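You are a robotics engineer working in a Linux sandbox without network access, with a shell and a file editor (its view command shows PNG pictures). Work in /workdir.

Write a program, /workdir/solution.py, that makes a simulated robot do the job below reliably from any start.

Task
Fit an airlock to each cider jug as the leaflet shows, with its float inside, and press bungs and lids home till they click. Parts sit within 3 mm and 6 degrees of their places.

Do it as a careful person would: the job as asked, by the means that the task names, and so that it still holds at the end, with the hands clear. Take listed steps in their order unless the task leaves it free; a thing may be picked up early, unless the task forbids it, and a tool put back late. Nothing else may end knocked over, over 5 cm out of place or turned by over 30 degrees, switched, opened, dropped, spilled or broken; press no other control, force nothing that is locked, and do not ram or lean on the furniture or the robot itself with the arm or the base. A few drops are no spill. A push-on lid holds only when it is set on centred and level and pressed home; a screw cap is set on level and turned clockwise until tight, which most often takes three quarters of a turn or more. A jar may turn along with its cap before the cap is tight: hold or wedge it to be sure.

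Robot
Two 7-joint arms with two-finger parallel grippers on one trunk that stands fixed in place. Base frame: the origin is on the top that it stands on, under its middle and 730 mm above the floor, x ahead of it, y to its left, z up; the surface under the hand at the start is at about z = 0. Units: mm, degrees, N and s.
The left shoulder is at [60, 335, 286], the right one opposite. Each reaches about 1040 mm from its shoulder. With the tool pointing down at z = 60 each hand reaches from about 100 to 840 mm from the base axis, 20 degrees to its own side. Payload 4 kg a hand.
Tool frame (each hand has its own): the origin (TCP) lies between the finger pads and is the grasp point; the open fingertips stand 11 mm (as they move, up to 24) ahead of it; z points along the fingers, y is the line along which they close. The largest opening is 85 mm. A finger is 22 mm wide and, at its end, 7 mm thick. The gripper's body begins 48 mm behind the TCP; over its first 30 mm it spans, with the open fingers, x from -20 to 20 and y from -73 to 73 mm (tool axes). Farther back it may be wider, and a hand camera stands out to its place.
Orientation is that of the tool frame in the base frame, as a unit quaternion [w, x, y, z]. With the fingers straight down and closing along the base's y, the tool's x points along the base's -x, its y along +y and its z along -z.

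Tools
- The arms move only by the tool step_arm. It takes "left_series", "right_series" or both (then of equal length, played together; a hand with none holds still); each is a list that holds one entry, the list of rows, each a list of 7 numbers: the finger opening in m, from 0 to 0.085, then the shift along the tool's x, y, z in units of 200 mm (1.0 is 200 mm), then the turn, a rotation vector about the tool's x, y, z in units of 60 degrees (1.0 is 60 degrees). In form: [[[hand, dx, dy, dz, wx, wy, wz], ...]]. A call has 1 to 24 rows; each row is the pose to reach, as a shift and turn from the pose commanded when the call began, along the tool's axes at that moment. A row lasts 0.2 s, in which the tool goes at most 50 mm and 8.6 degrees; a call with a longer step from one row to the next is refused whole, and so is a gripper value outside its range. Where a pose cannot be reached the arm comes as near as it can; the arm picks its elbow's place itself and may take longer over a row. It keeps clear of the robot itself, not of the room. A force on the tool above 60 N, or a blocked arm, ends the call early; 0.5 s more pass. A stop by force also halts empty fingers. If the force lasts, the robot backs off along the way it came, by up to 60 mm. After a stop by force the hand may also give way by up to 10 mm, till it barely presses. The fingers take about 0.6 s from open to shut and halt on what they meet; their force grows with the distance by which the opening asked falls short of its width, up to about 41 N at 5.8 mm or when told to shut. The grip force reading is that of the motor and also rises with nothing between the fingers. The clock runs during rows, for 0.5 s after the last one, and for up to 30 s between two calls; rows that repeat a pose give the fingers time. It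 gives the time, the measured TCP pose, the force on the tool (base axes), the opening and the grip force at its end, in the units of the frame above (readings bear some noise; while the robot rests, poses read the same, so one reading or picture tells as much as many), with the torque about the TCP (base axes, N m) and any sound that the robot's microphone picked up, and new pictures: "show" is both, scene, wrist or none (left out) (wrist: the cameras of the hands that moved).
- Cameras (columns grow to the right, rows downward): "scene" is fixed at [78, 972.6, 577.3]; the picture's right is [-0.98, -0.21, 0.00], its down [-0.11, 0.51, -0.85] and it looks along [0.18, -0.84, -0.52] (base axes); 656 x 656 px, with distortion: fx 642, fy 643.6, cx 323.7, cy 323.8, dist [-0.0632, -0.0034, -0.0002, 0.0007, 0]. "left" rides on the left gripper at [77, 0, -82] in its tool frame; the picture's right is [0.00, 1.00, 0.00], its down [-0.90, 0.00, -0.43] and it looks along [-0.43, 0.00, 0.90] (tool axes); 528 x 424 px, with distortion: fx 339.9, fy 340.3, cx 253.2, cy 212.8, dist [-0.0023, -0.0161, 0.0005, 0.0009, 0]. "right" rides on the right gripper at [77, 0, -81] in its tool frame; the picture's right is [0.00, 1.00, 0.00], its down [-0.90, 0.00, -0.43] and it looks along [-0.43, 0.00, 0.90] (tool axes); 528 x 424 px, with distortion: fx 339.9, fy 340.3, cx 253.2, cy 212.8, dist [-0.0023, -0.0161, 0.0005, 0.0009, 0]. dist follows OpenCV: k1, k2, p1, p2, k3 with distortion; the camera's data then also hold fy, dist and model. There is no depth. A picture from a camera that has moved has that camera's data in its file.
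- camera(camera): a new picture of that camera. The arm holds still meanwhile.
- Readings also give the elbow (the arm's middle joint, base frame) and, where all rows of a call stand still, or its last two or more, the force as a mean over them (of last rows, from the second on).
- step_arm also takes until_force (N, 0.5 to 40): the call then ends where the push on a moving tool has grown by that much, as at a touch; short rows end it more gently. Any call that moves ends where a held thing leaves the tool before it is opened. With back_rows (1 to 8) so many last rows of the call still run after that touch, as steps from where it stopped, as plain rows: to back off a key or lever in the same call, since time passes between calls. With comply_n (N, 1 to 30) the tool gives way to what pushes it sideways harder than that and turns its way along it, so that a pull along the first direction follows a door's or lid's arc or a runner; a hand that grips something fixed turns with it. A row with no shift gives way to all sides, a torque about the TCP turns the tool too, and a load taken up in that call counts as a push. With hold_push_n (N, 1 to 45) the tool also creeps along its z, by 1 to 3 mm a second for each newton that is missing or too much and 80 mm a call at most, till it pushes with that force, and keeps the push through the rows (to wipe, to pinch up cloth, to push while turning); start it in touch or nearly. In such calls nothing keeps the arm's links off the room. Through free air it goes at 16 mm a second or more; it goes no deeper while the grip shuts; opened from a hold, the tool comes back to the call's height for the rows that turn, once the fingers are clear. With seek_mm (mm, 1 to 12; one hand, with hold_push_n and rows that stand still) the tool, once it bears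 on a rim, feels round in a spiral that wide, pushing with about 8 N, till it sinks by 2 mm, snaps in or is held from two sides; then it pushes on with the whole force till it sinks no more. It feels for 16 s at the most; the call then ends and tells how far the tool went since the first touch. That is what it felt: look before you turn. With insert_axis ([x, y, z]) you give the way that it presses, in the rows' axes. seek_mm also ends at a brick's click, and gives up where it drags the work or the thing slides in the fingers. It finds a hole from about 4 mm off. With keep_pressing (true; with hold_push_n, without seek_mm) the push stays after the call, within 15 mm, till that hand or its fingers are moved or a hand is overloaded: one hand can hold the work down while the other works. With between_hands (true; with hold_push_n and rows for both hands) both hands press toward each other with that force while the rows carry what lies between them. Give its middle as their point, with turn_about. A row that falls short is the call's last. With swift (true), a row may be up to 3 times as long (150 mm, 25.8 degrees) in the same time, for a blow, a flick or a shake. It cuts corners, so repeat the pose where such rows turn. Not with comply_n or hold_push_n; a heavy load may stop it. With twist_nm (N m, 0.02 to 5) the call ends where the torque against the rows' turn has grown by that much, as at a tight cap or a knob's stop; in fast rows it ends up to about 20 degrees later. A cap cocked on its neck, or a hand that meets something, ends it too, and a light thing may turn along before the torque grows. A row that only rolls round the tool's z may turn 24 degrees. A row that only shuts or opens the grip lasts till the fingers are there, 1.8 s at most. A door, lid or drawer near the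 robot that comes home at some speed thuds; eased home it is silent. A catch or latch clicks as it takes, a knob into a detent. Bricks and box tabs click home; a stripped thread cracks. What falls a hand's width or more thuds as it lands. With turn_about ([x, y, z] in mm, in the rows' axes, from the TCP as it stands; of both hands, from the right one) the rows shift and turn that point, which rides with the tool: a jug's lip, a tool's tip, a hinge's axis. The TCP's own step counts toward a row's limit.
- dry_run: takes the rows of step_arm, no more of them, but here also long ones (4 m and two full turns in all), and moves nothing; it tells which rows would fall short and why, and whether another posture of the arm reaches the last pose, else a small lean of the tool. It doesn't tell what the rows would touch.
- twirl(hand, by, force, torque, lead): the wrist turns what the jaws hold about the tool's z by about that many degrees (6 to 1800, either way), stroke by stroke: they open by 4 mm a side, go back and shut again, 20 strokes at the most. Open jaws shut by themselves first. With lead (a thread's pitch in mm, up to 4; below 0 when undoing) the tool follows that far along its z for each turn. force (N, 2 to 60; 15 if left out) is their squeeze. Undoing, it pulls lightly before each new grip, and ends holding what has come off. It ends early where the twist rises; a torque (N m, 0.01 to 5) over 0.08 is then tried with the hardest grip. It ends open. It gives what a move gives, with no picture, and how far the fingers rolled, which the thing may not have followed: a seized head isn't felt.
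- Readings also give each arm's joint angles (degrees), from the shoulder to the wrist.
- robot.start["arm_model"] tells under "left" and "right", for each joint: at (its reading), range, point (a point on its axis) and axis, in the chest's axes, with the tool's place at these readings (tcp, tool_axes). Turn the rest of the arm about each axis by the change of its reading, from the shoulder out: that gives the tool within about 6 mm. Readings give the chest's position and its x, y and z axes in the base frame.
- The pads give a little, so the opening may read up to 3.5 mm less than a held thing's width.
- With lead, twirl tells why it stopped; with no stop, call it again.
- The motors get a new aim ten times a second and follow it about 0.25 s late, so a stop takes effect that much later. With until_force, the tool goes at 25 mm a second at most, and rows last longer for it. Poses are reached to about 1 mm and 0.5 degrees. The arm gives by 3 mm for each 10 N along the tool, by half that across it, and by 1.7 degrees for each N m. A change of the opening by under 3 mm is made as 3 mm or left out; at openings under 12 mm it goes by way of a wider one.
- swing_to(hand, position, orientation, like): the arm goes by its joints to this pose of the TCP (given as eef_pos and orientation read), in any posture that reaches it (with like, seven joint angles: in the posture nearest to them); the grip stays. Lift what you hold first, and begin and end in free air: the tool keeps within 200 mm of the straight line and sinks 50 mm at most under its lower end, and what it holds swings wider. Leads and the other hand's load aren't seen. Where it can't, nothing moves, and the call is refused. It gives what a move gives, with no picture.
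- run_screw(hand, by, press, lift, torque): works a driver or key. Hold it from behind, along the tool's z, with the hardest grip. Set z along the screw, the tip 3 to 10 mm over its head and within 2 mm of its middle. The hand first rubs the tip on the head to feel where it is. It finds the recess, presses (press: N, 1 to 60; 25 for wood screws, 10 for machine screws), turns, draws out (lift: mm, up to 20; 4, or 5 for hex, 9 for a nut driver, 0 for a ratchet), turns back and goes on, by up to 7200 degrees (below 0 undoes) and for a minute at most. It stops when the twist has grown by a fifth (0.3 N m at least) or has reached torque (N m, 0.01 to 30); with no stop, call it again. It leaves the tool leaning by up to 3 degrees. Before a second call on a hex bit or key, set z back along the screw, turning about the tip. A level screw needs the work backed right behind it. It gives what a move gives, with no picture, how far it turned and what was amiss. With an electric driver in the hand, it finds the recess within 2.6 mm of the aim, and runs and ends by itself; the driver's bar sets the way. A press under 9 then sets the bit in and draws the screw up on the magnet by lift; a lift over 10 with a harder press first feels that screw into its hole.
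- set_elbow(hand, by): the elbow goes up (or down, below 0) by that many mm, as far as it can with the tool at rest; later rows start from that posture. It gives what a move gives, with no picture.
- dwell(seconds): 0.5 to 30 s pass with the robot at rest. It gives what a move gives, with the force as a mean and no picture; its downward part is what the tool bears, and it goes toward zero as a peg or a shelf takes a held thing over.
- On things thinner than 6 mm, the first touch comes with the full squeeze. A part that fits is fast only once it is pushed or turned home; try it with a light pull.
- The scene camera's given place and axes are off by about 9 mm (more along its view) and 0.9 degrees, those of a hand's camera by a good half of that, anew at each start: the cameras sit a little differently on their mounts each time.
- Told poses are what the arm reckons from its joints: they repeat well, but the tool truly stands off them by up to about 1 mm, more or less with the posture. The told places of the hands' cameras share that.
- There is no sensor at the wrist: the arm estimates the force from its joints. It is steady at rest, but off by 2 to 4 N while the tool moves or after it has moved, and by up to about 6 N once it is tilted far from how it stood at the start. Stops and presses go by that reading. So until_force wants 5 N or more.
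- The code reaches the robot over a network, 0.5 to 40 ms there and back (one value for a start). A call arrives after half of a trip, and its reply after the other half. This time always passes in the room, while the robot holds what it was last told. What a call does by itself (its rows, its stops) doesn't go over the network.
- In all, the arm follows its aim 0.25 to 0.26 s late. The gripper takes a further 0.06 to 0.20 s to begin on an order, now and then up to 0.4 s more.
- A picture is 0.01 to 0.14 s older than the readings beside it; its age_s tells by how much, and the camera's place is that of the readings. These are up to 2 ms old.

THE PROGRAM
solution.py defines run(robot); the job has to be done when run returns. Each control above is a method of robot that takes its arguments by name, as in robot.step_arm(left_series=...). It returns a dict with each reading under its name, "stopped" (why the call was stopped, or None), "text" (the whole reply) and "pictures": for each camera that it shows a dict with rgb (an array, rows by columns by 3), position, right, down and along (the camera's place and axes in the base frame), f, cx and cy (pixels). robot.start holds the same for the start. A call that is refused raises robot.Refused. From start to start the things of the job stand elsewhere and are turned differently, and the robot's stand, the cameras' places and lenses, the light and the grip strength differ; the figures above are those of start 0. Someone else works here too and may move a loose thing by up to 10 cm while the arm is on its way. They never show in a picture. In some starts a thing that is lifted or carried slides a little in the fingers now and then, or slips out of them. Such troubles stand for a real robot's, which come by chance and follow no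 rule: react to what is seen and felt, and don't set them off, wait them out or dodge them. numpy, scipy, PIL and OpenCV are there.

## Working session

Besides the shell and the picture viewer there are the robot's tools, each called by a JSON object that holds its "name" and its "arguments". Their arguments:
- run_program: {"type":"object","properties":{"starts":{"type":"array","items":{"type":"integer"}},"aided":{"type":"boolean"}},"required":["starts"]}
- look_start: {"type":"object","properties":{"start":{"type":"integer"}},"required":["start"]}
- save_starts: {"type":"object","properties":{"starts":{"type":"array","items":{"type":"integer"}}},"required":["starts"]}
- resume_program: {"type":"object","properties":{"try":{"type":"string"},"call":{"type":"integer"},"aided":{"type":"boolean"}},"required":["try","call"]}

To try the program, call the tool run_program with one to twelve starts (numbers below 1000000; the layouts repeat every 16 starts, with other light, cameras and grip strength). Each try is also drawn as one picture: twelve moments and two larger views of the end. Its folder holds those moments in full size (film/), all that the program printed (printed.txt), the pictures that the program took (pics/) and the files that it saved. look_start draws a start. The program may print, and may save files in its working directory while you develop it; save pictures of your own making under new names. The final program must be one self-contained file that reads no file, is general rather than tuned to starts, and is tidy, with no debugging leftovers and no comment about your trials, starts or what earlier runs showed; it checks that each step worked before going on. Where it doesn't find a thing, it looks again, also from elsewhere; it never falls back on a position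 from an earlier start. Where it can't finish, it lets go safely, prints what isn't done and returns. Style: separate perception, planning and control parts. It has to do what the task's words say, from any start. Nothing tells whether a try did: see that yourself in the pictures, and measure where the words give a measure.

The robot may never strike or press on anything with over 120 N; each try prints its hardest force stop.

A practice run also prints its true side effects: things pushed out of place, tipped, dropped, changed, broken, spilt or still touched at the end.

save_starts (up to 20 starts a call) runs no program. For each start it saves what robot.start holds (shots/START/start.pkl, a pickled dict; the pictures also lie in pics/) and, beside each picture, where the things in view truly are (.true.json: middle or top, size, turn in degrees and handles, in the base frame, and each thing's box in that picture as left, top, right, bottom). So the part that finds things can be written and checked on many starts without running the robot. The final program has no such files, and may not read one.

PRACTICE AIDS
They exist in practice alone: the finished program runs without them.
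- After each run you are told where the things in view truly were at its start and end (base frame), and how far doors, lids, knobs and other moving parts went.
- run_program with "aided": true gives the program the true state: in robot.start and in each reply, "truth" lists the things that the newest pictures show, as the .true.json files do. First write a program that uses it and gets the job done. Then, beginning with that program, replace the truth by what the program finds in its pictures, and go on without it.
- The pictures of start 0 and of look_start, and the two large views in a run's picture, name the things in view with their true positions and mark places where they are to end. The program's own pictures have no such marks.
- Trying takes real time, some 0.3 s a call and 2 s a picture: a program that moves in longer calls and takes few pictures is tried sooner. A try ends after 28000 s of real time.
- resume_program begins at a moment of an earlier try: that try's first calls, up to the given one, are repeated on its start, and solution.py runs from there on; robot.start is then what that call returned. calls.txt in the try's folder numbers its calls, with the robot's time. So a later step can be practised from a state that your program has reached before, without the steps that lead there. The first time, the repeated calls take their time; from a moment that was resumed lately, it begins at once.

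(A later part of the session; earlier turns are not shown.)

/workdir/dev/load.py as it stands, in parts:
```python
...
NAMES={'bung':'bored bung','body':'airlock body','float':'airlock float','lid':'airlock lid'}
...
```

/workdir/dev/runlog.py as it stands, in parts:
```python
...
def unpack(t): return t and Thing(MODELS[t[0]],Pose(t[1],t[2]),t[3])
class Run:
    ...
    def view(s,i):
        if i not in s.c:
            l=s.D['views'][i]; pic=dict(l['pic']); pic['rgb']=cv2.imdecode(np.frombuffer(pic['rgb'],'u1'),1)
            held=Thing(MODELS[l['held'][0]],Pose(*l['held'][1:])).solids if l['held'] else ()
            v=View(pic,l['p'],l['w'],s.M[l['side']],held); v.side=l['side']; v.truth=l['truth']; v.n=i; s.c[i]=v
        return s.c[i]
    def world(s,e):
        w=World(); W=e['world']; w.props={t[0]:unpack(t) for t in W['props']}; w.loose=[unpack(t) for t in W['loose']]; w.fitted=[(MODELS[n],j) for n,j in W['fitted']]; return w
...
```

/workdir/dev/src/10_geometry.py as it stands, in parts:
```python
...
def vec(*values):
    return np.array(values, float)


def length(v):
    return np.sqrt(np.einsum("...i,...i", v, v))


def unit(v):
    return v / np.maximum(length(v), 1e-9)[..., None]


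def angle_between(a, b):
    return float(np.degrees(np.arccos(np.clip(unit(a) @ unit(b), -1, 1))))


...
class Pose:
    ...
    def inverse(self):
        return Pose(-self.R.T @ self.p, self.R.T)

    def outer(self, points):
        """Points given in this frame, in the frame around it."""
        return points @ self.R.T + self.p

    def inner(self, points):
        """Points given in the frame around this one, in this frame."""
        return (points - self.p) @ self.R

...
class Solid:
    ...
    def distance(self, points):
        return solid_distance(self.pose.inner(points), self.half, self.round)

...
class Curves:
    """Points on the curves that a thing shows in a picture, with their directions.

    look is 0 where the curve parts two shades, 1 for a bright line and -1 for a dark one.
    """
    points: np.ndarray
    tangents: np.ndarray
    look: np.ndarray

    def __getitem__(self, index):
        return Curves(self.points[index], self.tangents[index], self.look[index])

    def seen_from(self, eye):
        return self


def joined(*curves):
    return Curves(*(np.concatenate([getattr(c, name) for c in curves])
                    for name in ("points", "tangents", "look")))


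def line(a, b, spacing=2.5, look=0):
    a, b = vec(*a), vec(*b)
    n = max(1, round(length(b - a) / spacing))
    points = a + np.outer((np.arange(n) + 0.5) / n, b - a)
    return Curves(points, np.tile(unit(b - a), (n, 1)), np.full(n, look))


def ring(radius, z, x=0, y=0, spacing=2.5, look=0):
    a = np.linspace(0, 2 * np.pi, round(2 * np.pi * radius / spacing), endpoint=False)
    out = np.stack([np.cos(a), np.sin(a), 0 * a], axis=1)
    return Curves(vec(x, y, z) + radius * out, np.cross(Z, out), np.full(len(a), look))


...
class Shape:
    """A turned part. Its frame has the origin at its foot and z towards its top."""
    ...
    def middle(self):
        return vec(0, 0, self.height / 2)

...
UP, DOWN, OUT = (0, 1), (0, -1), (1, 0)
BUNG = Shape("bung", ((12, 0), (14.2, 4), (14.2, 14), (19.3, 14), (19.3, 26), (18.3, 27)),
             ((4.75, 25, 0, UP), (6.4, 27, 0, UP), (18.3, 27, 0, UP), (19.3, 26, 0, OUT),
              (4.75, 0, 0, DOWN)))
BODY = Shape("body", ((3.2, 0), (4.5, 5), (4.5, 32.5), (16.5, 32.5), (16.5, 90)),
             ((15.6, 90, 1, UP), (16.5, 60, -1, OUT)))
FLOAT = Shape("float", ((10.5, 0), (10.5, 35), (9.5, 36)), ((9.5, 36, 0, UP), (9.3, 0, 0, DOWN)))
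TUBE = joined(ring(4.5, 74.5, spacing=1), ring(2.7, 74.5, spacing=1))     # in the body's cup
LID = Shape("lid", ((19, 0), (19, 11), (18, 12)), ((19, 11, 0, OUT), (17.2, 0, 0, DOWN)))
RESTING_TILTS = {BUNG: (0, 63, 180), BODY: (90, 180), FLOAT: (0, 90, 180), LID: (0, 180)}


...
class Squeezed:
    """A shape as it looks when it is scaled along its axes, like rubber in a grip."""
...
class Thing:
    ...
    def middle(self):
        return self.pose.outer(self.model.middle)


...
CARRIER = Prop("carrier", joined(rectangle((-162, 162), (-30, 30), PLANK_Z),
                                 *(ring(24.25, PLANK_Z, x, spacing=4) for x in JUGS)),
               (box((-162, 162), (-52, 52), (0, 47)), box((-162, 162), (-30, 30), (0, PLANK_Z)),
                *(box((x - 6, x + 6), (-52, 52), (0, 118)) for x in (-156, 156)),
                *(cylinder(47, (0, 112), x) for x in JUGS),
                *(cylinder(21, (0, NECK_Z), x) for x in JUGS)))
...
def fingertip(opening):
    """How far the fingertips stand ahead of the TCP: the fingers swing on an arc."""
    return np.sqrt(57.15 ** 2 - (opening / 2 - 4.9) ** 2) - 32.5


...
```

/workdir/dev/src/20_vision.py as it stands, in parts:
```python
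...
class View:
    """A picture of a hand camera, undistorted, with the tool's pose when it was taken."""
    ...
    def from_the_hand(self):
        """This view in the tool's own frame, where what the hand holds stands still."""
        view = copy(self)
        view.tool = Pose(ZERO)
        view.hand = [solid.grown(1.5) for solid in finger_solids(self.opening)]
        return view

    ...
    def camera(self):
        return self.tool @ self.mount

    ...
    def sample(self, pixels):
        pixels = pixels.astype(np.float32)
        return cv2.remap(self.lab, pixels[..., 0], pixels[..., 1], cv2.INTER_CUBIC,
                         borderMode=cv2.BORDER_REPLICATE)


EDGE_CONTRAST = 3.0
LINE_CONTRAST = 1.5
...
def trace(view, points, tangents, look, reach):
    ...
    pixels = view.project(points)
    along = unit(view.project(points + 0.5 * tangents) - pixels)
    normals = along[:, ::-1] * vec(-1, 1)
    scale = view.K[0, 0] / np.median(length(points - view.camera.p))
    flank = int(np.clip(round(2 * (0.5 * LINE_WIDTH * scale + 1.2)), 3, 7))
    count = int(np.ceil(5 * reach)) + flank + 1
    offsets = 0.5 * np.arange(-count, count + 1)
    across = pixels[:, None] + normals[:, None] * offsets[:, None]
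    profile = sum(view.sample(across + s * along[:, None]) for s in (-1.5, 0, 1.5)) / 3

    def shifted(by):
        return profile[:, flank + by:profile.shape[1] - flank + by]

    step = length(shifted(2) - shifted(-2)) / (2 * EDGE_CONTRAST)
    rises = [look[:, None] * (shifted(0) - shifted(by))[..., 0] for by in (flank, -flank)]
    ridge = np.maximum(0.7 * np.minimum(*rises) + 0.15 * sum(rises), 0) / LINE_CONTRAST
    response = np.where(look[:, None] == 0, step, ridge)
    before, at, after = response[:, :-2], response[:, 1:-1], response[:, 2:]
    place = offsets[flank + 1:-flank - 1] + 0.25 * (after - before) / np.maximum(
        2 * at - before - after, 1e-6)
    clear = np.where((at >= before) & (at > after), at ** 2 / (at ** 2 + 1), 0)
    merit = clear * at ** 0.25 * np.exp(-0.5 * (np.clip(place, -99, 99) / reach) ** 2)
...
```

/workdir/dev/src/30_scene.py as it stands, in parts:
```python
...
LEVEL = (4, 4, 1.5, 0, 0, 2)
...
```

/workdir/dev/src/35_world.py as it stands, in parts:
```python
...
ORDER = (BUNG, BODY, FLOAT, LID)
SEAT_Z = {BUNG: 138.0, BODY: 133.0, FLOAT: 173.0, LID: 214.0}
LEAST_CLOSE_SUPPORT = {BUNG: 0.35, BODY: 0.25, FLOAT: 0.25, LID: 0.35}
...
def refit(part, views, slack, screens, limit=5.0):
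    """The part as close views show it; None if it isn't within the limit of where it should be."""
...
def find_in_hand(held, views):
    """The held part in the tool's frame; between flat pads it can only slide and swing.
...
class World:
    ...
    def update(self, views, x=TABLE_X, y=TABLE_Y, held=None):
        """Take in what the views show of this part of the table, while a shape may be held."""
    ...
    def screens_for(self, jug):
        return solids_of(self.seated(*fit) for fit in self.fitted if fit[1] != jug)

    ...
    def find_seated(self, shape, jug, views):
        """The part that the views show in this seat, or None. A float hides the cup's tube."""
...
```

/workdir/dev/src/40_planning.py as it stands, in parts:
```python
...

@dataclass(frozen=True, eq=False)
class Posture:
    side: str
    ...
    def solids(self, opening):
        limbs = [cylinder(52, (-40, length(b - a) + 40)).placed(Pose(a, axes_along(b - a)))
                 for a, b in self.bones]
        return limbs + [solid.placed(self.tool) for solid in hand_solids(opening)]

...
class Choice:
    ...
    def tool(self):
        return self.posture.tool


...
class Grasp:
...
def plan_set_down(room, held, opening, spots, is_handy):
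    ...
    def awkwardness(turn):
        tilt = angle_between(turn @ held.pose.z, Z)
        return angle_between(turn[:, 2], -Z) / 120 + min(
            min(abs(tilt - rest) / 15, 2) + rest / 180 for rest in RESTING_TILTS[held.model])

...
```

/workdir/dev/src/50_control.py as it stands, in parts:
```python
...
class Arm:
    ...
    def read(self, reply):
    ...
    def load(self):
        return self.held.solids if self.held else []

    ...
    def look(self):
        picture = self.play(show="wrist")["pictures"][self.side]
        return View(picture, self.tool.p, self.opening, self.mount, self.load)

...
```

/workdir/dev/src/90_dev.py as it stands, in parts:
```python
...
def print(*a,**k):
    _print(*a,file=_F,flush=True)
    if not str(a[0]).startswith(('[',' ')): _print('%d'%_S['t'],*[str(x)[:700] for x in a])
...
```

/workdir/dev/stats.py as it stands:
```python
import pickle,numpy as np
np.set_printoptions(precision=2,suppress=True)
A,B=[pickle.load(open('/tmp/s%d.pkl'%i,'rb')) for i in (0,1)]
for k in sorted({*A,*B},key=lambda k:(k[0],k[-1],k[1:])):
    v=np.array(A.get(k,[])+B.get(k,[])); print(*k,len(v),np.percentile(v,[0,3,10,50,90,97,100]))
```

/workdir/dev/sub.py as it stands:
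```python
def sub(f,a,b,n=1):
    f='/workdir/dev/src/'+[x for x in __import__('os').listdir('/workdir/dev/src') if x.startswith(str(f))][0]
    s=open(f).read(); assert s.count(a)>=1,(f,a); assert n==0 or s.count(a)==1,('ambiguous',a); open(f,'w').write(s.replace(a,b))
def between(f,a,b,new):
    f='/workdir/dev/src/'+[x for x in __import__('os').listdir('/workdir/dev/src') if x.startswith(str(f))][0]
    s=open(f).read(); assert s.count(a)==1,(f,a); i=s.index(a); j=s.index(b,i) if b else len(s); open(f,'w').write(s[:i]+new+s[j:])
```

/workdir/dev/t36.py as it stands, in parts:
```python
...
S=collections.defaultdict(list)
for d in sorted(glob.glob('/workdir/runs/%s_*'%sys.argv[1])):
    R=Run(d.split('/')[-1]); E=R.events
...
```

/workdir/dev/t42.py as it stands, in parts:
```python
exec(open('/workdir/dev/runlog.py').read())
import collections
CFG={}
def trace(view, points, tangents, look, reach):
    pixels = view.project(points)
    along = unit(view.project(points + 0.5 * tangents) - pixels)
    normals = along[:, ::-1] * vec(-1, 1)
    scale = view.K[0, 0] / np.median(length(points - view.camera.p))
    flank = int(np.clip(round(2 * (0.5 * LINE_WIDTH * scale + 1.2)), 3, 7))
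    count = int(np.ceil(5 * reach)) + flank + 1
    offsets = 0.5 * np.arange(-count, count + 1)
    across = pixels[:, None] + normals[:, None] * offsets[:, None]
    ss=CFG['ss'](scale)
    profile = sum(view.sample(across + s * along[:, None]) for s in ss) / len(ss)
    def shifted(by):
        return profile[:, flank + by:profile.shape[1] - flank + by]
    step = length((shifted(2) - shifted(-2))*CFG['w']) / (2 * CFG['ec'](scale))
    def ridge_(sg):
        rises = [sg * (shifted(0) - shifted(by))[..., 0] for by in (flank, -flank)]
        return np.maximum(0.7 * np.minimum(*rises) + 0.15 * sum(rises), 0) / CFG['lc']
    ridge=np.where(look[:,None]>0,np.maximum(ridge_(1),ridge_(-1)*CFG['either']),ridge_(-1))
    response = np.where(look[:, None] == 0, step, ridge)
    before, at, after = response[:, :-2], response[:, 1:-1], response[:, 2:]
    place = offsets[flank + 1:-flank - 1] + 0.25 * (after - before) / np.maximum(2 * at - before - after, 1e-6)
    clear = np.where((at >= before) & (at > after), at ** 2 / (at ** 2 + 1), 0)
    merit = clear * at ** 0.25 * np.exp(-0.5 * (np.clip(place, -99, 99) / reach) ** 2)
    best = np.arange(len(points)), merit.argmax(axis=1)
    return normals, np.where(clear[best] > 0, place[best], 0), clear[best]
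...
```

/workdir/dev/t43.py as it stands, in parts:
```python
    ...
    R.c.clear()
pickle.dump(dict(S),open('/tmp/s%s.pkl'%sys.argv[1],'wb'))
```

```bash
cd /workdir && grep -v "update props\|^      " runs/014_start60/log.txt | sed -n 1,50p | cut -c1-250; echo; grep -v "update props\|^      " runs/014_start51/log.txt | grep -i "float\|lowered\|VERDICT\|bu:" | tail -32 | cut -c1-220
```

```text
[125.6 #39 v13] ERRAND bung [ 222.8 -316.5   22.5] t0 left jug -100 cost 0.18 lean 0 tilt 0 open+18 [76. 63.  0. 49.  0. 68. -1.]
[163.0 #44 v14]    refit  bung [ 223.2 -315.7   22.5] t0.0 s0.55 err [ 0.2  0.3 -0.5] tilt 0 moved [ 0.3  0.8 -0. ] col 0.82
[171.9 #49 v15]    inhand s0.52 d [ 0.3 -0.1  0.1] turn 0.3 tilt 0.2 err [0.3 0.6 0.6] tilt 0 w 35.6 13.6
[179.9 #55 v17]    inhand s0.53 d [0. 0. 0.] turn 0.2 tilt 0.3 err [0.2 0.4 0.4] tilt 0 w 35.1 13.0
[179.9 #55 v17]    seat [ 259.8 -194.6  138. ] vs nominal [0.6 0.4 0. ]
[187.7 #59 v17]    lowered: foot [0.3 0.3 1.2] f [-1.6  0.4  3.2] [68. 40. -2. 72.  1. 68. 18.]
[196.5 #65 v19]    refit  bung [ 259.9 -194.9  153.4] t0.3 s0.55 err [-0.1  0.1  0.4] tilt 0 moved [0.7 0.1 1.9] col 0.89
Setback: there was nothing to press.
[206.2 #72 v19] LOOK AROUND [ 259.3 -195.   189.4] False
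[245.8 #87 v23]    stopped stopped in row 9 (left hand): the force on the tool  [ 259.9 -195.3  190. ] f [-1.3  0.3  1.7] w 0.0 38.7
[258.1 #98 v23]    heard snap f [-6.1 13.2 37.1]
[260.2 #99 v23]    pressed left True top [ 259.3 -195.   189.4]
[260.2 #99 v23] ERRAND bung [ 245.3 -396.7   22.5] t0 left jug 0 cost 0.38 lean 10 tilt 9 open+18 [73. 70.  0. 34. -6. 68. 33.]
[269.1 #104 v24]    refit  bung [ 245.5 -394.6   22.6] t0.0 s0.46 err [ 0.5  0.4 -0.4] tilt 0 moved [0.2 2.2 0.1] col 0.82
[278.1 #109 v25]    inhand s0.48 d [ 1.1 -0.   0.1] turn 0.1 tilt 0.3 err [0.4 0.  1.1] tilt 0 w 34.9 13.0
[288.3 #116 v27]    inhand s0.53 d [ 0.1 -0.   0.1] turn 0.1 tilt 0.5 err [ 0.3 -0.7  1.2] tilt 0 w 34.9 12.8
[288.3 #116 v27]    seat [230.4 -99.1 137.6] vs nominal [ 0.6  0.4 -0.4]
[296.0 #120 v27]    stopped stopped in row 11 (left hand): the force on the tool [232.9 -97.  183.2] f [-2.3 -0.8  1.3] w 37.7 25.5
Setback: the left arm didn't get there: None.
[298.9 #123 v27] LOOK AROUND [233.1 -97.5 183. ] False
Setback: the left arm didn't get there: None.
[301.4 #126 v27] LOOK AROUND [234.6 -97.1 216.9] False
[326.6 #139 v33]    inhand s0.55 d [-3.3  0.1  4. ] turn 3.1 tilt 2.9 err [ 0.7  0.6 -0.1] tilt 2 w 37.7 24.7
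[326.6 #139 v33]    seat [230.5 -99.3 137.4] vs nominal [ 0.7  0.2 -0.6]
[334.6 #143 v33]    stopped stopped in row 12 (left hand): the force on the tool [233.9 -98.3 183.6] f [-1.4 -0.9  2.3] w 37.7 25.2
[334.6 #143 v33]    lowered: foot [0.3 0.1 2. ] f [-1.4 -0.9  2.3] [ 56.  30.  -5.  92. -12.  61. 108.]
[342.8 #149 v35]    refit  bung [230.7 -99.  153.5] t0.5 s0.53 err [0.7 0.  0.5] tilt 0 moved [0.9 0.5 2. ] col 0.87
[351.5 #154 v35]    stopped stopped in row 9 (left hand): the force on the tool  [ 229.4 -100.2  190.1] f [-1.3  0.5  1. ] w 0.0 38.7
[360.4 #162 v35]    heard snap f [-7.2  8.8 31. ]
[362.5 #163 v35]    pressed left True top [229.8 -99.4 189.4]
[362.5 #163 v35] ERRAND bung [ 168.1 -454.1   22.5] t0 left jug 100 cost 0.74 lean 20 tilt 20 open+18 [ 77.  73.   0.  31. -15.  62.  49.]
[381.4 #172 v36]    refit  bung [ 168.7 -451.9   22.6] t0.0 s0.43 err [ 0.7  0.1 -0.4] tilt 0 moved [0.5 2.2 0.1] col 0.82
[390.1 #177 v37]    inhand s0.42 d [ 0.2 -0.1  0.1] turn 0.0 tilt 0.1 err [0.8 0.6 1.6] tilt 0 w 35.6 13.5
[401.4 #184 v39]    inhand s0.54 d [-0.3  0.   0.2] turn 0.1 tilt 0.2 err [ 0.3 -0.1  1.5] tilt 0 w 35.6 13.2
[401.4 #184 v39]    seat [201.   -3.5 137.4] vs nominal [ 0.6  0.4 -0.6]
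[408.7 #188 v39]    lowered: foot [0.2 0.2 7.1] f [-0.7  0.8  1.5] [ 49.  21.  -2. 110. -21.  58. 125.]
[417.0 #194 v41]    refit  bung [201.2  -3.3 153.4] t0.9 s0.52 err [0.2 0.7 0.4] tilt 0 moved [0.8 0.6 1.9] col 0.87
[425.2 #199 v41]    stopped stopped in row 7 (left hand): the force on the tool  [201.   -4.2 190.1] f [-0.4  1.3  1.5] w 0.0 33.8
[433.0 #206 v41]    heard snap f [-4.   9.7 31.9]
[435.1 #207 v41]    pressed left True top [200.3  -3.9 189.4]
[435.1 #207 v41] ERRAND body [356.7 248.9  58. ] t0 left jug 0 cost 0.16 lean 0 tilt 0 open+18 [ 15.  21.   0. 129.  -0.  30. 135.]
[442.4 #212 v42]    refit  body [357.4 249.3  57.9] t0.0 s0.61 err [ 0.4  0.3 -0.1] tilt 0 moved [ 0.7  0.4 -0.1] col 0.93
[451.1 #217 v43]    inhand s0.52 d [-0.6 -0.  -0.2] turn 0.4 tilt 0.3 err [ 1.2  0.5 -1. ] tilt 0 w 32.3 18.4
[459.5 #223 v45]    inhand s0.35 d [ 0.3  0.  -0.1] turn 0.0 tilt 0.3 err [ 0.9 -0.6 -1. ] tilt 0 w 32.3 18.4
[459.5 #223 v45]    refit  bung [230.3 -99.3 152.7] t0.2 s0.47 err [ 0.3 -0.3  0.7] tilt 0 moved [0.5 0.1 1.2] col 0.88
[459.5 #223 v45]    seat [230.3 -99.3 134.2] vs nominal [0.5 0.2 1.2]
[470.2 #228 v45]    lowered: foot [ 0.  0. -1.] f [-1.6  0.1  0.5] [ 65.  25.  -5.  91.   3.  63. 137.]
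[479.2 #234 v47]    refit  body [230.3 -99.2 178.1] t0.4 s0.61 err [ 0.3 -0.2  0.1] tilt 0 moved [0.5 0.3 0.1] col 0.96
[479.2 #234 v47] ERRAND body [323.9 154.   58. ] t0 left jug 100 cost 0.20 lean 0 tilt 0 open+18 [ 34.  22.   0. 127.  -0.  31. 131.]
[485.0 #237 v48]    refit  body [324.4 154.7  57.8] t0.0 s0.64 err [ 0.4 -0.3 -0.2] tilt 0 moved [ 0.5  0.7 -0.2] col 0.93

[209.9 #63 v21]    lowered: foot [ 0.2 -0.5  1.4] f [-0.2  0.  -0.4] [ 45.   8.   5. 125.  -1.  47. -94.]
[272.7 #99 v27]    lowered: foot [ 0.3 -0.4  2.2] f [-0.7  0.9 -0.2] [ 20.   2.  -2. 132.   0.  46.  -1.]
[348.7 #140 v33]    lowered: foot [ 0.2 -0.1  2.4] f [2.3 0.6 3.3] [  76.   42.   -6.  106.  135.   35. -151.]
[448.7 #192 v43]    lowered: foot [ 0.5 -0.1 -0.9] f [0.4 0.  1.7] [  1.  -3.   4. 127.  -1.  56. -21.]
[503.2 #219 v49]    lowered: foot [ 0.3 -0.1 -0.8] f [ 0.5 -0.7  0.9] [ 24.  -2.   3. 126.   0.  56. -46.]
[595.8 #263 v58]    lowered: foot [ 0.6 -0.4 -0.8] f [0.5 0.5 2. ] [ 61.  20.  -3. 104.  -2.  36.   7.]
[636.5 #281 v64] ERRAND float [259.7 579.4  27. ] t0 left jug 0 cost 0.25 lean 0 tilt 0 open+18 [-51.  28.   0. 129.   0.  23. -84.]
[649.4 #285 v65]    refit  float [260.3 578.9  27. ] t0.0 s0.59 err [ 0.3 -1.1  0. ] tilt 0 moved [ 0.5 -0.5  0. ] col 0.87
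[678.4 #301 v68]    lowered: foot [-0.5 -0.6 26.7] f [-1.1  1.3 -0.1] [ 24.  -5.   2. 122.   0.  62. -16.]
[686.2 #307 v70]    refit  float [286.7 239.6 191.3] t0.3 s0.52 err [-1.3  0.6  0.3] tilt 0 moved [-1.8  0.7  0.3] col 0.93
[686.2 #307 v70] ERRAND float [260.  524.7  27. ] t0 left jug -100 cost 0.43 lean -10 tilt 10 open+18 [-35.  28.   0. 131.  16.  29.  36.]
[699.9 #313 v71]    refit  float [259.4 524.5  27. ] t0.0 s0.47 err [-0.6 -0.5  0. ] tilt 0 moved [-0.6 -0.3  0. ] col 0.60
[729.3 #329 v74]    lowered: foot [ 0.   0.2 27.6] f [-0.6  3.2 -0.1] [  8.  10. -31. 109.  -1.  70. -33.]
[738.6 #335 v76]    refit  float [278.5 139.6 191.6] t0.4 s0.47 err [-1.5  0.6  0.6] tilt 0 moved [-0.7  0.2  0.6] col 0.93
[738.6 #335 v76] ERRAND float [444.  457.5  10.5] t89 left jug 100 cost 2.00 lean 82 tilt 10 open+18 [-21.  44.   0. 100.  -6.  46.  26.]
[749.0 #340 v77]    refit  float [443.8 457.5  10.5] t90.5 s0.69 err [-1.2 -0.5  0.5] tilt 90 moved [-0.2  0.   0. ] col 0.87
[804.0 #363 v82] ERRAND float [ 376.7 -271.1   10.5] t89 left jug 100 cost 1.87 lean 75 tilt 14 open+18 [ 70.  61.   0.  61.  17.  54. 102.]
[824.5 #368 v83]    refit  float [ 376.9 -271.3   10.5] t90.0 s0.66 err [-1.1  0.7  0.5] tilt 90 moved [ 0.2 -0.2  0. ] col 0.87
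[855.6 #384 v86]    lowered: foot [ 0.4 -0.3 27. ] f [-2.1 -1.1 -2.3] [-68.  45. -27. 111. -27.  89. 150.]
[865.2 #390 v88]    refit  float [298.3 336.9 191. ] t0.6 s0.54 err [-0.7 -0.1 -0. ] tilt 0 moved [ 0.5 -1.6 -0. ] col 0.93
[900.7 #410 v92]    lowered: foot [-0.  -0.   1.9] f [-1.  -3.1  3.5] [  6.  -5.   8. 124.   1.  60. 141.]
[960.8 #448 v98]    lowered: foot [ 0.2 -0.1  1. ] f [-1.1  0.2  3.4] [ 23.  -3.   2. 123.  -0.  60. 134.]
[1016.7 #483 v104]    lowered: foot [ 0.6 -0.   2.4] f [-1.9  2.3  1.1] [ 36.   3.  -5. 117.   0.  60. 145.]
VERDICT BAD !!fl:3/0/t0
   bu:1/0/t0 bo:1/0/t0 fl:2/0/t0 li:1/0/t0 bu:0/0/t0 bo:0/0/t0 fl:1/0/t0 li:0/0/t0 bu:1/0/t0 bo:0/0/t0 !!fl:3/0/t0 li:0/0/t0
```

```bash
cat /tmp/bash_jobs.1000/2d8fc19f6efc/stdout | cut -c1-250; cat /tmp/bash_jobs.1000/2d8fc19f6efc/stderr | tail
```

```text
32 v0 bung [([190.0, -153.0, 22.0], 0.62, np.True_), ([244.0, -95.0, 22.0], 0.59, np.True_), ([211.0, -29.0, 26.0], 0.42, np.False_)]
32 e1.5 bung [([190.0, -153.0, 22.0], 0.66, np.True_), ([244.0, -95.0, 22.0], 0.65, np.True_), ([211.0, -29.0, 26.0], 0.45, np.False_)]
32 e1 bung [([190.0, -153.0, 22.0], 0.67, np.True_), ([244.0, -95.0, 22.0], 0.66, np.True_), ([211.0, -29.0, 26.0], 0.46, np.False_)]
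48 v0 bung [([191.0, -152.0, 22.0], 0.62, np.True_), ([245.0, -94.0, 22.0], 0.61, np.True_), ([210.0, -27.0, 27.0], 0.38, np.False_)]
48 e1.5 bung [([191.0, -152.0, 22.0], 0.66, np.True_), ([245.0, -94.0, 22.0], 0.66, np.True_), ([213.0, -30.0, 26.0], 0.38, np.False_)]
48 e1 bung [([245.0, -94.0, 22.0], 0.67, np.True_), ([191.0, -152.0, 22.0], 0.67, np.True_), ([213.0, -30.0, 26.0], 0.39, np.False_)]

real	10m33.702s
user	10m23.277s
sys	0m3.354s
bench e1 neg 24 [0.06 0.07 0.07 0.09 0.16 0.17 0.19]
bench e1.5 neg 24 [0.04 0.05 0.05 0.06 0.09 0.11 0.12]
bench v0 neg 24 [0.03 0.03 0.03 0.04 0.05 0.06 0.06]
bench e1 pos 24 [0.58 0.59 0.62 0.7  0.8  0.82 0.83]
bench e1.5 pos 24 [0.57 0.58 0.61 0.69 0.78 0.81 0.82]
bench v0 pos 24 [0.54 0.54 0.57 0.63 0.71 0.75 0.76]
board e1 neg 24 [0.2  0.2  0.21 0.24 0.3  0.31 0.32]
board e1.5 neg 24 [0.15 0.16 0.16 0.19 0.23 0.24 0.25]
board v0 neg 24 [0.06 0.08 0.09 0.1  0.13 0.13 0.14]
board e1 pos 24 [0.64 0.65 0.72 0.76 0.82 0.84 0.85]
board e1.5 pos 24 [0.63 0.64 0.7  0.75 0.8  0.83 0.83]
board v0 pos 24 [0.58 0.6  0.64 0.69 0.75 0.76 0.77]
body e1 err 72 [0.06 0.26 0.35 0.7  1.11 1.33 1.83]
body e1.5 err 72 [0.06 0.26 0.34 0.7  1.13 1.33 1.83]
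body v0 err 72 [0.05 0.25 0.34 0.73 1.14 1.36 1.84]
body e1 neg 12 [0.2  0.21 0.22 0.26 0.29 0.3  0.3 ]
body e1.5 neg 9 [0.21 0.21 0.21 0.22 0.26 0.26 0.26]
body v0 neg 2 [0.2 0.2 0.2 0.2 0.2 0.2 0.2]
body e1 pos 72 [0.48 0.51 0.64 0.74 0.82 0.84 0.87]
body e1.5 pos 72 [0.41 0.44 0.59 0.7  0.8  0.83 0.86]
body v0 pos 72 [0.32 0.35 0.49 0.64 0.76 0.78 0.83]
bung e1 err 70 [0.5  0.52 0.54 0.79 1.28 1.61 1.91]
bung e1.5 err 70 [0.5  0.52 0.53 0.79 1.28 1.6  1.91]
bung v0 err 70 [0.5  0.51 0.54 0.8  1.27 1.58 1.95]
bung e1 neg 2 [0.39 0.39 0.4  0.43 0.45 0.46 0.46]
bung e1.5 neg 2 [0.38 0.38 0.38 0.41 0.44 0.45 0.45]
bung v0 neg 2 [0.38 0.38 0.39 0.4  0.41 0.42 0.42]
bung e1 pos 70 [0.63 0.64 0.67 0.7  0.75 0.77 0.78]
bung e1.5 pos 70 [0.62 0.63 0.65 0.7  0.74 0.76 0.77]
bung v0 pos 70 [0.56 0.59 0.61 0.66 0.7  0.71 0.72]
carrier e1 neg 24 [0.23 0.23 0.24 0.26 0.29 0.3  0.3 ]
carrier e1.5 neg 24 [0.18 0.19 0.2  0.22 0.24 0.24 0.25]
carrier v0 neg 24 [0.12 0.12 0.13 0.14 0.16 0.17 0.17]
carrier e1 pos 24 [0.63 0.65 0.67 0.8  0.85 0.87 0.88]
carrier e1.5 pos 24 [0.61 0.63 0.66 0.78 0.83 0.85 0.87]
carrier v0 pos 24 [0.54 0.55 0.59 0.7  0.75 0.77 0.79]
float e1 err 72 [0.03 0.12 0.25 0.67 1.13 1.37 2.24]
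float e1.5 err 72 [0.03 0.12 0.25 0.67 1.13 1.38 2.23]
float v0 err 72 [0.   0.12 0.25 0.64 1.12 1.4  2.22]
float e1 neg 8 [0.31 0.31 0.33 0.35 0.37 0.37 0.38]
float e1.5 neg 8 [0.28 0.28 0.29 0.31 0.34 0.34 0.34]
float v0 neg 8 [0.21 0.21 0.22 0.25 0.27 0.29 0.29]
float e1 pos 72 [0.63 0.7  0.74 0.77 0.83 0.84 0.86]
float e1.5 pos 72 [0.6  0.66 0.69 0.75 0.81 0.83 0.85]
float v0 pos 72 [0.5  0.53 0.57 0.66 0.75 0.79 0.83]
leaflet e1 neg 24 [0.21 0.24 0.26 0.29 0.32 0.33 0.35]
leaflet e1.5 neg 24 [0.2  0.21 0.22 0.25 0.28 0.29 0.3 ]
leaflet v0 neg 24 [0.16 0.16 0.17 0.2  0.23 0.24 0.24]
leaflet e1 pos 24 [0.69 0.7  0.72 0.77 0.82 0.84 0.84]
leaflet e1.5 pos 24 [0.67 0.68 0.71 0.76 0.81 0.83 0.83]
leaflet v0 pos 24 [0.6  0.62 0.65 0.71 0.76 0.78 0.79]
lid e1 err 72 [0.04 0.11 0.21 0.67 1.59 1.86 3.03]
lid e1.5 err 72 [0.04 0.11 0.2  0.67 1.44 1.79 1.9 ]
lid v0 err 72 [0.04 0.12 0.19 0.67 1.43 1.79 1.89]
lid e1 pos 72 [0.68 0.7  0.75 0.84 0.88 0.89 0.9 ]
lid e1.5 pos 72 [0.68 0.7  0.74 0.84 0.87 0.88 0.9 ]
lid v0 pos 72 [0.63 0.68 0.71 0.8  0.84 0.85 0.86]
rack e1 neg 24 [0.16 0.17 0.18 0.22 0.25 0.27 0.29]
rack e1.5 neg 24 [0.12 0.12 0.14 0.17 0.18 0.2  0.23]
rack v0 neg 24 [0.07 0.07 0.08 0.09 0.11 0.12 0.14]
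rack e1 pos 24 [0.59 0.59 0.62 0.69 0.75 0.77 0.77]
rack e1.5 pos 24 [0.56 0.57 0.59 0.66 0.73 0.75 0.75]
rack v0 pos 24 [0.47 0.48 0.5  0.55 0.65 0.67 0.68]
```

```bash
cd /workdir && export OMP_NUM_THREADS=1 OPENBLAS_NUM_THREADS=1; cp -r dev/src dev/src_014; python - <<'E'
exec(open('dev/sub.py').read())
between(20,'EDGE_CONTRAST = 3.0','def trace','''CLEAR_CONTRAST = 1.0    # in Lab units: for each px across an edge, or of a line to its flanks
LINE_WIDTH = 1.3


''')
sub(20,'''    profile = sum(view.sample(across + s * along[:, None]) for s in (-1.5, 0, 1.5)) / 3
''','''    profile = np.mean([view.sample(across + s * along[:, None])
                       for s in np.linspace(-1, 1, 5) * np.clip(1.2 * scale, 1.5, 4)], axis=0)
''')
between(20,'    step = length(shifted(2)','    before, at, after','''    def ridge(sign):
        rises = [sign * (shifted(0) - shifted(by))[..., 0] for by in (flank, -flank)]
        return np.maximum(0.7 * np.minimum(*rises) + 0.15 * sum(rises), 0)

    responses = np.array([length(shifted(2) - shifted(-2)) / 2, ridge(-1),
                          np.maximum(ridge(1), ridge(-1))])
    response = responses[look, np.arange(len(look))] / CLEAR_CONTRAST
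''')
sub(10,'''    """Points on the curves that a thing shows in a picture, with their directions.

    look is 0 where the curve parts two shades, 1 for a bright line and -1 for a dark one.
    """''','''    """Points on the curves that a thing shows in a picture, their directions and their look."""''')
sub(10,'''@dataclass(frozen=True, eq=False)
class Curves:''','''EDGE, DARK_LINE, ANY_LINE = range(3)


@dataclass(frozen=True, eq=False)
class Curves:''')
sub(10,'def line(a, b, spacing=2.5, look=0):','def line(a, b, spacing=2.5):')
sub(10,'np.full(n, look))','np.full(n, EDGE))')
sub(10,'spacing=2.5, look=0):','spacing=2.5, look=EDGE):')
between(10,'BUNG = Shape(','RESTING_TILTS','''BUNG = Shape("bung", ((12, 0), (14.2, 4), (14.2, 14), (19.3, 14), (19.3, 26), (18.3, 27)),
             ((4.75, 25, EDGE, UP), (6.4, 27, EDGE, UP), (18.3, 27, EDGE, UP),
              (19.3, 26, EDGE, OUT), (4.75, 0, EDGE, DOWN)))
BODY = Shape("body", ((3.2, 0), (4.5, 5), (4.5, 32.5), (16.5, 32.5), (16.5, 90)),
             ((15.6, 90, ANY_LINE, UP), (16.5, 60, DARK_LINE, OUT)))
FLOAT = Shape("float", ((10.5, 0), (10.5, 35), (9.5, 36)),
              ((9.5, 36, EDGE, UP), (9.3, 0, EDGE, DOWN)))
LID = Shape("lid", ((19, 0), (19, 11), (18, 12)), ((19, 11, EDGE, OUT), (17.2, 0, EDGE, DOWN)))
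TUBE = joined(ring(4.5, 74.5, spacing=1), ring(2.7, 74.5, spacing=1))     # in the body's cup
''')
E
cat > dev/t44.py <<'E'
# regression of close-view decisions with the current source
exec(open('/workdir/dev/runlog.py').read())
import collections
S=collections.defaultdict(list); LC=dict(LEAST_CLOSE_SUPPORT); LEAST_CLOSE_SUPPORT.update({k:0.0 for k in LC})
_bf=best_fit; last=[]
def best_fit(m,*a,**k):
    r=_bf(m,*a,**k); last.append(r); return r
for d in sorted(glob.glob('/workdir/runs/%s_*'%sys.argv[2]))[int(sys.argv[1])::2]:
    R=Run(d.split('/')[-1]); n=0; tag=d[-2:]
    for e in R.events:
        if e['kind'] not in('refit','inhand'): continue
        n+=1
        if n>64: break
        part=unpack(e['part']); m=part.model; V=[R.view(i) for i in e['views']]; W=R.world(e)
        T=[t for i in e['views'][-1:] for t in R.D['views'][i]['truth'] if t['name']==NAMES[m.name]]
        def err(p): return min([length(p-vec(*t['centre'])) for t in T],default=99)
        if e['kind']=='refit':
            C=W.props['carrier'].pose; loc=C.inner(part.pose.p); jug=int(round(loc[0]/100)*100)
            seat=abs(loc[2]-SEAT_Z[m])<0.01
            if seat and tuple(e['slack'])==(2,2,1.5,1.5,1.5,0):
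                last.clear(); r=W.find_seated(m,jug,V); ok=err(part.middle)<4
                S[m.name,'seated','pos' if ok else 'neg'].append(last[0].score)
                if m is FLOAT and len(last)>1: S['float-tube','seated','pos' if ok else 'neg'].append(last[0].score-last[1].score)
                if bool(r)!=ok: print(tag,'seated?',m.name,e['views'],ok,[round(x.score,2) for x in last])
                if m is not LID and ok:
                    nx=ORDER[ORDER.index(m)+1]; last.clear(); r=W.find_seated(nx,jug,V)
                    if r: S[nx.name,'seated','neg'].append(r.score)
                    if nx is FLOAT and len(last)>1: S['float-tube','seated','neg'].append(last[0].score-last[1].score)
            elif seat:
                r=refit(part,V,e['slack'],W.screens_for(jug))
                if r: S[m.name,'base','pos'].append(r.score); S[m.name,'base','err'].append(err(r.middle))
                else: print(tag,'base fail',m.name,e['views'])
            elif part.middle[2]<150:
                sc=[s for s in W.solids() if s.distance(part.middle)>3 and s.distance(part.pose.p)>1]
                r=refit(part,V,e['slack'],sc)
                if r: S[m.name,'refit','pos' if err(r.middle)<3 else 'neg'].append(r.score); S[m.name,'refit','err'].append(err(r.middle))
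                else: print(tag,'refit fail',m.name,e['views'],e['ok'])
        else:
            last.clear(); r=find_in_hand(part,V); old=unpack(e['seen']); x=err(V[-1].tool.outer(r.middle))
            S[m.name,'inhand','pos'].append(r.score); S[m.name,'inhand','err'].append(min(x,9))
            slid,kept=last[-2:]; xs,xk=[err(V[-1].tool.outer(t.pose.outer(m.middle))) for t in (slid,kept)]
            if length(slid.pose.p-kept.pose.p)>1.5 and slid.score-kept.score>0.06 or x>2.8: print(tag,'inhand',m.name,e['views'],'slid %.2f e%.1f kept %.2f e%.1f'%(slid.score,xs,kept.score,xk),'turn %.0f'%angle_between(slid.pose.z,kept.pose.z),flush=True)
            if m is BUNG and len(V)==2:
                c=_bf(CARRIER,[W.props['carrier'].pose],V,LEVEL,6); S['carrier','seat','pos'].append(c.score)
                S['carrier','seat','neg'].append(_bf(CARRIER,[W.props['carrier'].pose.shifted(vec(25,30,0))],V,LEVEL,6).score)
    R.c.clear()
pickle.dump(dict(S),open('/tmp/s%s.pkl'%sys.argv[1],'wb'))
E
(time python dev/t44.py 0 '01[34]' & python dev/t44.py 1 '01[34]'; wait) 2>&1 | tail -70; python dev/stats.py
```

```text
32 inhand bung [21] slid 0.67 e1.8 kept 0.59 e1.0 turn 2
32 inhand bung [22, 23] slid 0.69 e2.5 kept 0.62 e0.6 turn 2
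32 inhand body [46, 47] slid 0.68 e2.6 kept 0.58 e0.3 turn 1
32 inhand body [51] slid 0.61 e3.7 kept 0.49 e1.2 turn 1
35 inhand bung [31] slid 0.65 e1.2 kept 0.56 e2.3 turn 0
34 inhand body [43] slid 0.66 e3.9 kept 0.52 e1.2 turn 1
34 inhand body [44, 45] slid 0.68 e1.6 kept 0.65 e3.9 turn 1
34 inhand float [62, 63] slid 0.68 e1.6 kept 0.61 e0.6 turn 1
36 inhand bung [27] slid 0.69 e1.5 kept 0.58 e0.9 turn 1
38 inhand bung [28] slid 0.68 e1.1 kept 0.58 e1.6 turn 1
38 inhand bung [29, 30] slid 0.65 e1.7 kept 0.59 e1.5 turn 1
38 inhand bung [34] slid 0.66 e1.0 kept 0.59 e2.1 turn 1
38 inhand bung [40] slid 0.55 e0.2 kept 0.44 e3.2 turn 0
37 inhand float [52, 53] slid 0.64 e0.7 kept 0.37 e4.3 turn 9
38 inhand body [51, 52] slid 0.63 e3.9 kept 0.57 e0.5 turn 1
38 inhand body [56] slid 0.67 e4.0 kept 0.60 e0.5 turn 1
38 inhand body [57, 58] slid 0.64 e4.1 kept 0.57 e0.3 turn 1
38 inhand body [62] slid 0.54 e32.6 kept 0.14 e34.2 turn 0
38 inhand float [86] slid 0.57 e3.1 kept 0.49 e1.2 turn 1
39 inhand bung [25] slid 0.66 e1.6 kept 0.53 e1.1 turn 2
38 inhand float [92] slid 0.62 e4.1 kept 0.47 e1.3 turn 1
38 inhand lid [98] slid 0.67 e1.8 kept 0.56 e0.8 turn 1
39 inhand bung [32, 33] slid 0.59 e2.9 kept 0.48 e0.8 turn 5
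44 inhand bung [32, 33] slid 0.69 e0.8 kept 0.34 e3.0 turn 5
44 inhand bung [37] slid 0.64 e0.3 kept 0.57 e1.7 turn 1
44 inhand bung [38, 39] slid 0.69 e0.8 kept 0.62 e2.5 turn 0
45 inhand body [33] slid 0.66 e4.0 kept 0.58 e0.3 turn 1
45 inhand body [34, 35] slid 0.63 e3.9 kept 0.52 e0.6 turn 1
45 inhand body [45] slid 0.61 e2.6 kept 0.51 e0.6 turn 1
46 inhand bung [29] slid 0.66 e0.6 kept 0.47 e2.2 turn 1
46 inhand bung [35] slid 0.67 e1.0 kept 0.61 e1.5 turn 1
46 inhand body [53] slid 0.68 e2.8 kept 0.56 e1.1 turn 1
48 inhand body [51] slid 0.66 e2.7 kept 0.59 e0.9 turn 1
46 inhand float [76] slid 0.54 e2.7 kept 0.42 e2.2 turn 0
46 inhand float [82] slid 0.53 e2.3 kept 0.43 e2.1 turn 1
48 inhand body [57] slid 0.44 e1.8 kept 0.35 e0.9 turn 1
46 inhand float [136] slid 0.61 e3.0 kept 0.61 e2.9 turn 0
51 inhand body [41] slid 0.58 e4.2 kept 0.51 e1.8 turn 1
51 inhand body [54] slid 0.59 e3.5 kept 0.52 e1.5 turn 2
52 inhand bung [21] slid 0.67 e2.0 kept 0.61 e1.0 turn 1
52 inhand bung [22, 23] slid 0.76 e1.6 kept 0.69 e0.4 turn 1
52 inhand body [33] slid 0.69 e4.6 kept 0.57 e1.3 turn 1
55 inhand bung [32, 33] slid 0.59 e1.7 kept 0.50 e0.6 turn 4
57 inhand bung [15] slid 0.73 e1.9 kept 0.66 e0.4 turn 1
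56 inhand bung [25] slid 0.63 e1.8 kept 0.55 e1.3 turn 1
56 inhand bung [26, 27] slid 0.69 e1.6 kept 0.62 e0.4 turn 1
57 inhand body [41] slid 0.67 e3.7 kept 0.56 e0.6 turn 1
56 inhand body [37] slid 0.62 e4.3 kept 0.52 e0.7 turn 1
57 inhand body [56] slid 0.66 e6.7 kept 0.58 e0.5 turn 1
60 inhand bung [32, 33] slid 0.62 e0.9 kept 0.52 e5.0 turn 4
60 inhand bung [37] slid 0.55 e1.6 kept 0.45 e1.9 turn 1
59 inhand float [67] slid 0.63 e3.0 kept 0.56 e0.8 turn 1
61 inhand float [95] slid 0.58 e2.8 kept 0.49 e0.7 turn 1
62 inhand body [42, 43] slid 0.65 e3.3 kept 0.53 e0.6 turn 1
62 inhand body [47] slid 0.62 e4.0 kept 0.53 e1.8 turn 1
62 inhand body [53] slid 0.60 e1.8 kept 0.47 e1.5 turn 1
62 inhand float [75] slid 0.53 e2.9 kept 0.45 e1.4 turn 0
62 inhand float [76] slid 0.52 e3.4 kept 0.43 e1.5 turn 0
62 inhand float [78] slid 0.53 e1.7 kept 0.29 e1.7 turn 2
62 inhand float [79, 80] slid 0.73 e0.9 kept 0.59 e3.5 turn 0
63 seated? bung [33, 34] False [0.41]

real	4m11.688s
user	4m8.178s
sys	0m0.788s
body base err 53 [0.05 0.17 0.32 0.71 1.16 1.57 1.7 ]
body inhand err 159 [0.17 0.31 0.42 0.93 1.76 3.73 9.  ]
body refit err 70 [0.22 0.31 0.39 0.78 1.28 1.65 2.06]
body seated neg 48 [0.1  0.11 0.12 0.16 0.2  0.21 0.23]
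body base pos 53 [0.47 0.62 0.67 0.77 0.84 0.85 0.86]
body inhand pos 159 [0.35 0.46 0.51 0.6  0.69 0.72 0.76]
body refit pos 70 [0.45 0.46 0.47 0.74 0.78 0.79 0.83]
body seated pos 55 [0.61 0.7  0.71 0.77 0.84 0.85 0.87]
bung base err 30 [0.15 0.19 0.56 0.81 1.38 1.67 2.04]
bung inhand err 148 [0.16 0.28 0.45 0.97 1.63 2.15 5.04]
bung refit err 73 [0.34 0.42 0.49 0.73 1.16 1.49 1.62]
bung seated neg 2 [0.41 0.41 0.41 0.42 0.43 0.44 0.44]
bung base pos 30 [0.52 0.52 0.54 0.57 0.62 0.63 0.64]
bung inhand pos 148 [0.45 0.52 0.58 0.66 0.72 0.75 0.78]
bung refit pos 73 [0.46 0.49 0.53 0.61 0.68 0.69 0.74]
bung seated pos 71 [0.52 0.54 0.58 0.62 0.69 0.73 0.74]
carrier seat neg 75 [0.13 0.14 0.15 0.2  0.26 0.28 0.33]
carrier seat pos 75 [0.26 0.67 0.7  0.76 0.81 0.81 0.84]
float inhand err 120 [0.16 0.28 0.49 0.92 1.84 2.64 4.14]
float refit err 50 [0.05 0.22 0.41 0.81 1.37 1.6  1.74]
float inhand pos 120 [0.43 0.48 0.54 0.65 0.77 0.78 0.81]
float refit pos 50 [0.61 0.62 0.63 0.68 0.75 0.77 0.78]
float seated pos 43 [0.54 0.59 0.6  0.65 0.72 0.74 0.76]
float-tube seated neg 55 [-0.38 -0.38 -0.35 -0.29 -0.23 -0.17 -0.15]
float-tube seated pos 43 [0.39 0.41 0.47 0.53 0.61 0.65 0.68]
lid inhand err 76 [0.2  0.22 0.33 0.69 1.06 1.5  1.88]
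lid refit err 40 [0.19 0.19 0.31 0.63 1.04 1.24 1.27]
lid inhand pos 76 [0.6  0.63 0.65 0.72 0.8  0.82 0.85]
lid refit pos 40 [0.59 0.69 0.71 0.74 0.77 0.78 0.79]
lid seated pos 38 [0.65 0.67 0.7  0.78 0.82 0.84 0.85]
```

```bash
cd /workdir && export OMP_NUM_THREADS=1 OPENBLAS_NUM_THREADS=1; cat > dev/t45.py <<'E'
# dataset of in-hand events -> /tmp/inhand.pkl (views in the tool frame, truth in the tool frame)
exec(open('/workdir/dev/runlog.py').read())
out=[]
for d in sorted(glob.glob('/workdir/runs/%s_*'%sys.argv[1])):
    R=Run(d.split('/')[-1]); n=0
    for k,e in enumerate(R.events):
        if e['kind']!='inhand': continue
        n+=1
        if n>30: break
        L=[R.D['views'][i] for i in e['views']]; m=e['part'][0]; v=R.view(e['views'][-1]); part=unpack(e['part']); p=v.tool.outer(part.middle)
        T=[t for t in L[-1]['truth'] if t['name']==NAMES[m]]; t=min(T,key=lambda t:length(p-vec(*t['centre'])),default=None)
        if t is None: continue
        out.append(dict(run=d[-2:],views=e['views'],L=[{k:x for k,x in l.items() if k!='truth'} for l in L],mount=R.D['mounts'][L[0]['side']],part=e['part'],seen=e['seen'],true=v.tool.inner(vec(*t['centre'])),tilt=t['tilt'],toolR=v.tool.R))
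        R.c.clear()
pickle.dump(out,open('/tmp/inhand.pkl','wb')); print(len(out))
E
python dev/t45.py '01[34]'; ls -la /tmp/inhand.pkl
cat > dev/inh.py <<'E'
exec(open('/workdir/dev/runlog.py').read())
import collections
D=pickle.load(open('/tmp/inhand.pkl','rb'))
def views_of(d):
    V=[]
    for l in d['L']:
        pic=dict(l['pic']); pic['rgb']=cv2.imdecode(np.frombuffer(pic['rgb'],'u1'),1); V.append(View(pic,l['p'],l['w'],Pose(*d['mount'])))
    return V
E
cat > dev/t46.py <<'E'
exec(open('/workdir/dev/inh.py').read())
S=collections.defaultdict(list)
for d in D:
    part=unpack(d['part']); m=part.model; V=[v.from_the_hand() for v in views_of(d)]; w=V[0].opening; model=m
    if length(part.middle-d['true'])>2.2: continue
    if m is BUNG and w>1.6*BUNG.radius: model=Squeezed(BUNG,vec(1,(w+.3)/(2*BUNG.radius),1))
    pads=(fingertip(w)-8)*Z; pv=part.pose.inner(pads)
    s=best_fit(model,[part.pose],V,(5,.2,5,.3,4,.3),4,pivot=pv); s=best_fit(model,[s.pose],V,(5,.2,5,.3,4,.3),2,pivot=pv)
    mid=s.pose.outer(m.middle); ray=unit(mid-V[0].camera.p); x=mid-d['true']
    lean=abs(Grasp(0,part.pose.inverse(),0).lean)
    S[m.name,'lean<25' if lean<25 else 'lean>25',d['run']].append((x@ray,x@np.cross(Y,ray),x[1]))
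for k in sorted({k[:2] for k in S}):
    per={r[2]:np.mean(v,0) for r,v in S.items() if r[:2]==k}; A=np.array(list(per.values()))
    print(k,'mean',A.mean(0),'sd',A.std(0)); print('   ',' '.join('%s:%.1f'%(r,v[0]) for r,v in per.items()))
E
python dev/t46.py
```

```text
505
-rw-r--r-- 1 agent agent 230281286 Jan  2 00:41 /tmp/inhand.pkl
('body', 'lean<25') mean [ 1.37 -0.4  -0.05] sd [0.68 0.29 0.24]
    32:1.9 33:0.3 34:1.6 35:2.3 36:1.5 37:1.7 38:2.3 44:0.5 45:2.1 46:0.5 48:0.5 49:0.2 51:1.7 52:2.3 55:1.6 56:1.3 57:1.2 59:1.0 60:1.0 61:0.9 62:2.2
('body', 'lean>25') mean [ 0.34 -0.59  0.17] sd [0.67 0.36 0.33]
    32:0.1 33:-0.2 35:-0.8 38:1.1 48:-0.4 49:0.4 51:1.0 55:1.1 57:0.8
('bung', 'lean<25') mean [ 0.32 -0.62 -0.18] sd [0.53 0.28 0.27]
    32:1.1 33:-0.8 34:-0.3 35:0.5 36:1.1 37:-0.3 38:0.5 39:1.4 41:0.6 44:-0.2 45:-0.2 46:0.2 48:0.3 49:0.2 51:0.7 52:0.8 55:0.8 56:0.5 57:0.7 59:-0.2 60:0.5 61:-0.1 62:0.3 63:-0.4
('bung', 'lean>25') mean [-0.28 -0.14 -0.14] sd [0.62 0.3  0.44]
    34:-0.2 35:-0.1 38:0.0 39:-1.7 46:0.0 51:0.1 55:-0.8 56:0.3 59:0.3 62:0.0 63:-1.1
('float', 'lean<25') mean [ 0.71 -0.53 -0.02] sd [0.55 0.25 0.24]
    34:1.0 37:-0.1 38:2.0 44:0.7 45:-0.0 46:0.6 48:0.3 49:0.5 51:1.1 52:0.4 57:1.0 59:1.4 60:0.4 61:0.3 62:1.2
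('float', 'lean>25') mean [ 0.66 -0.62  0.  ] sd [1.16 0.36 0.28]
    44:-0.3 45:0.5 46:1.3 51:0.5 60:-0.3 61:-0.2 62:3.2
('lid', 'lean<25') mean [-0.14 -0.3  -0.05] sd [0.34 0.21 0.19]
    34:-0.7 37:-0.7 38:0.1 45:-0.4 48:-0.4 49:-0.5 51:0.2 52:-0.1 57:-0.1 59:0.4 60:0.3 61:0.1 62:-0.0
```

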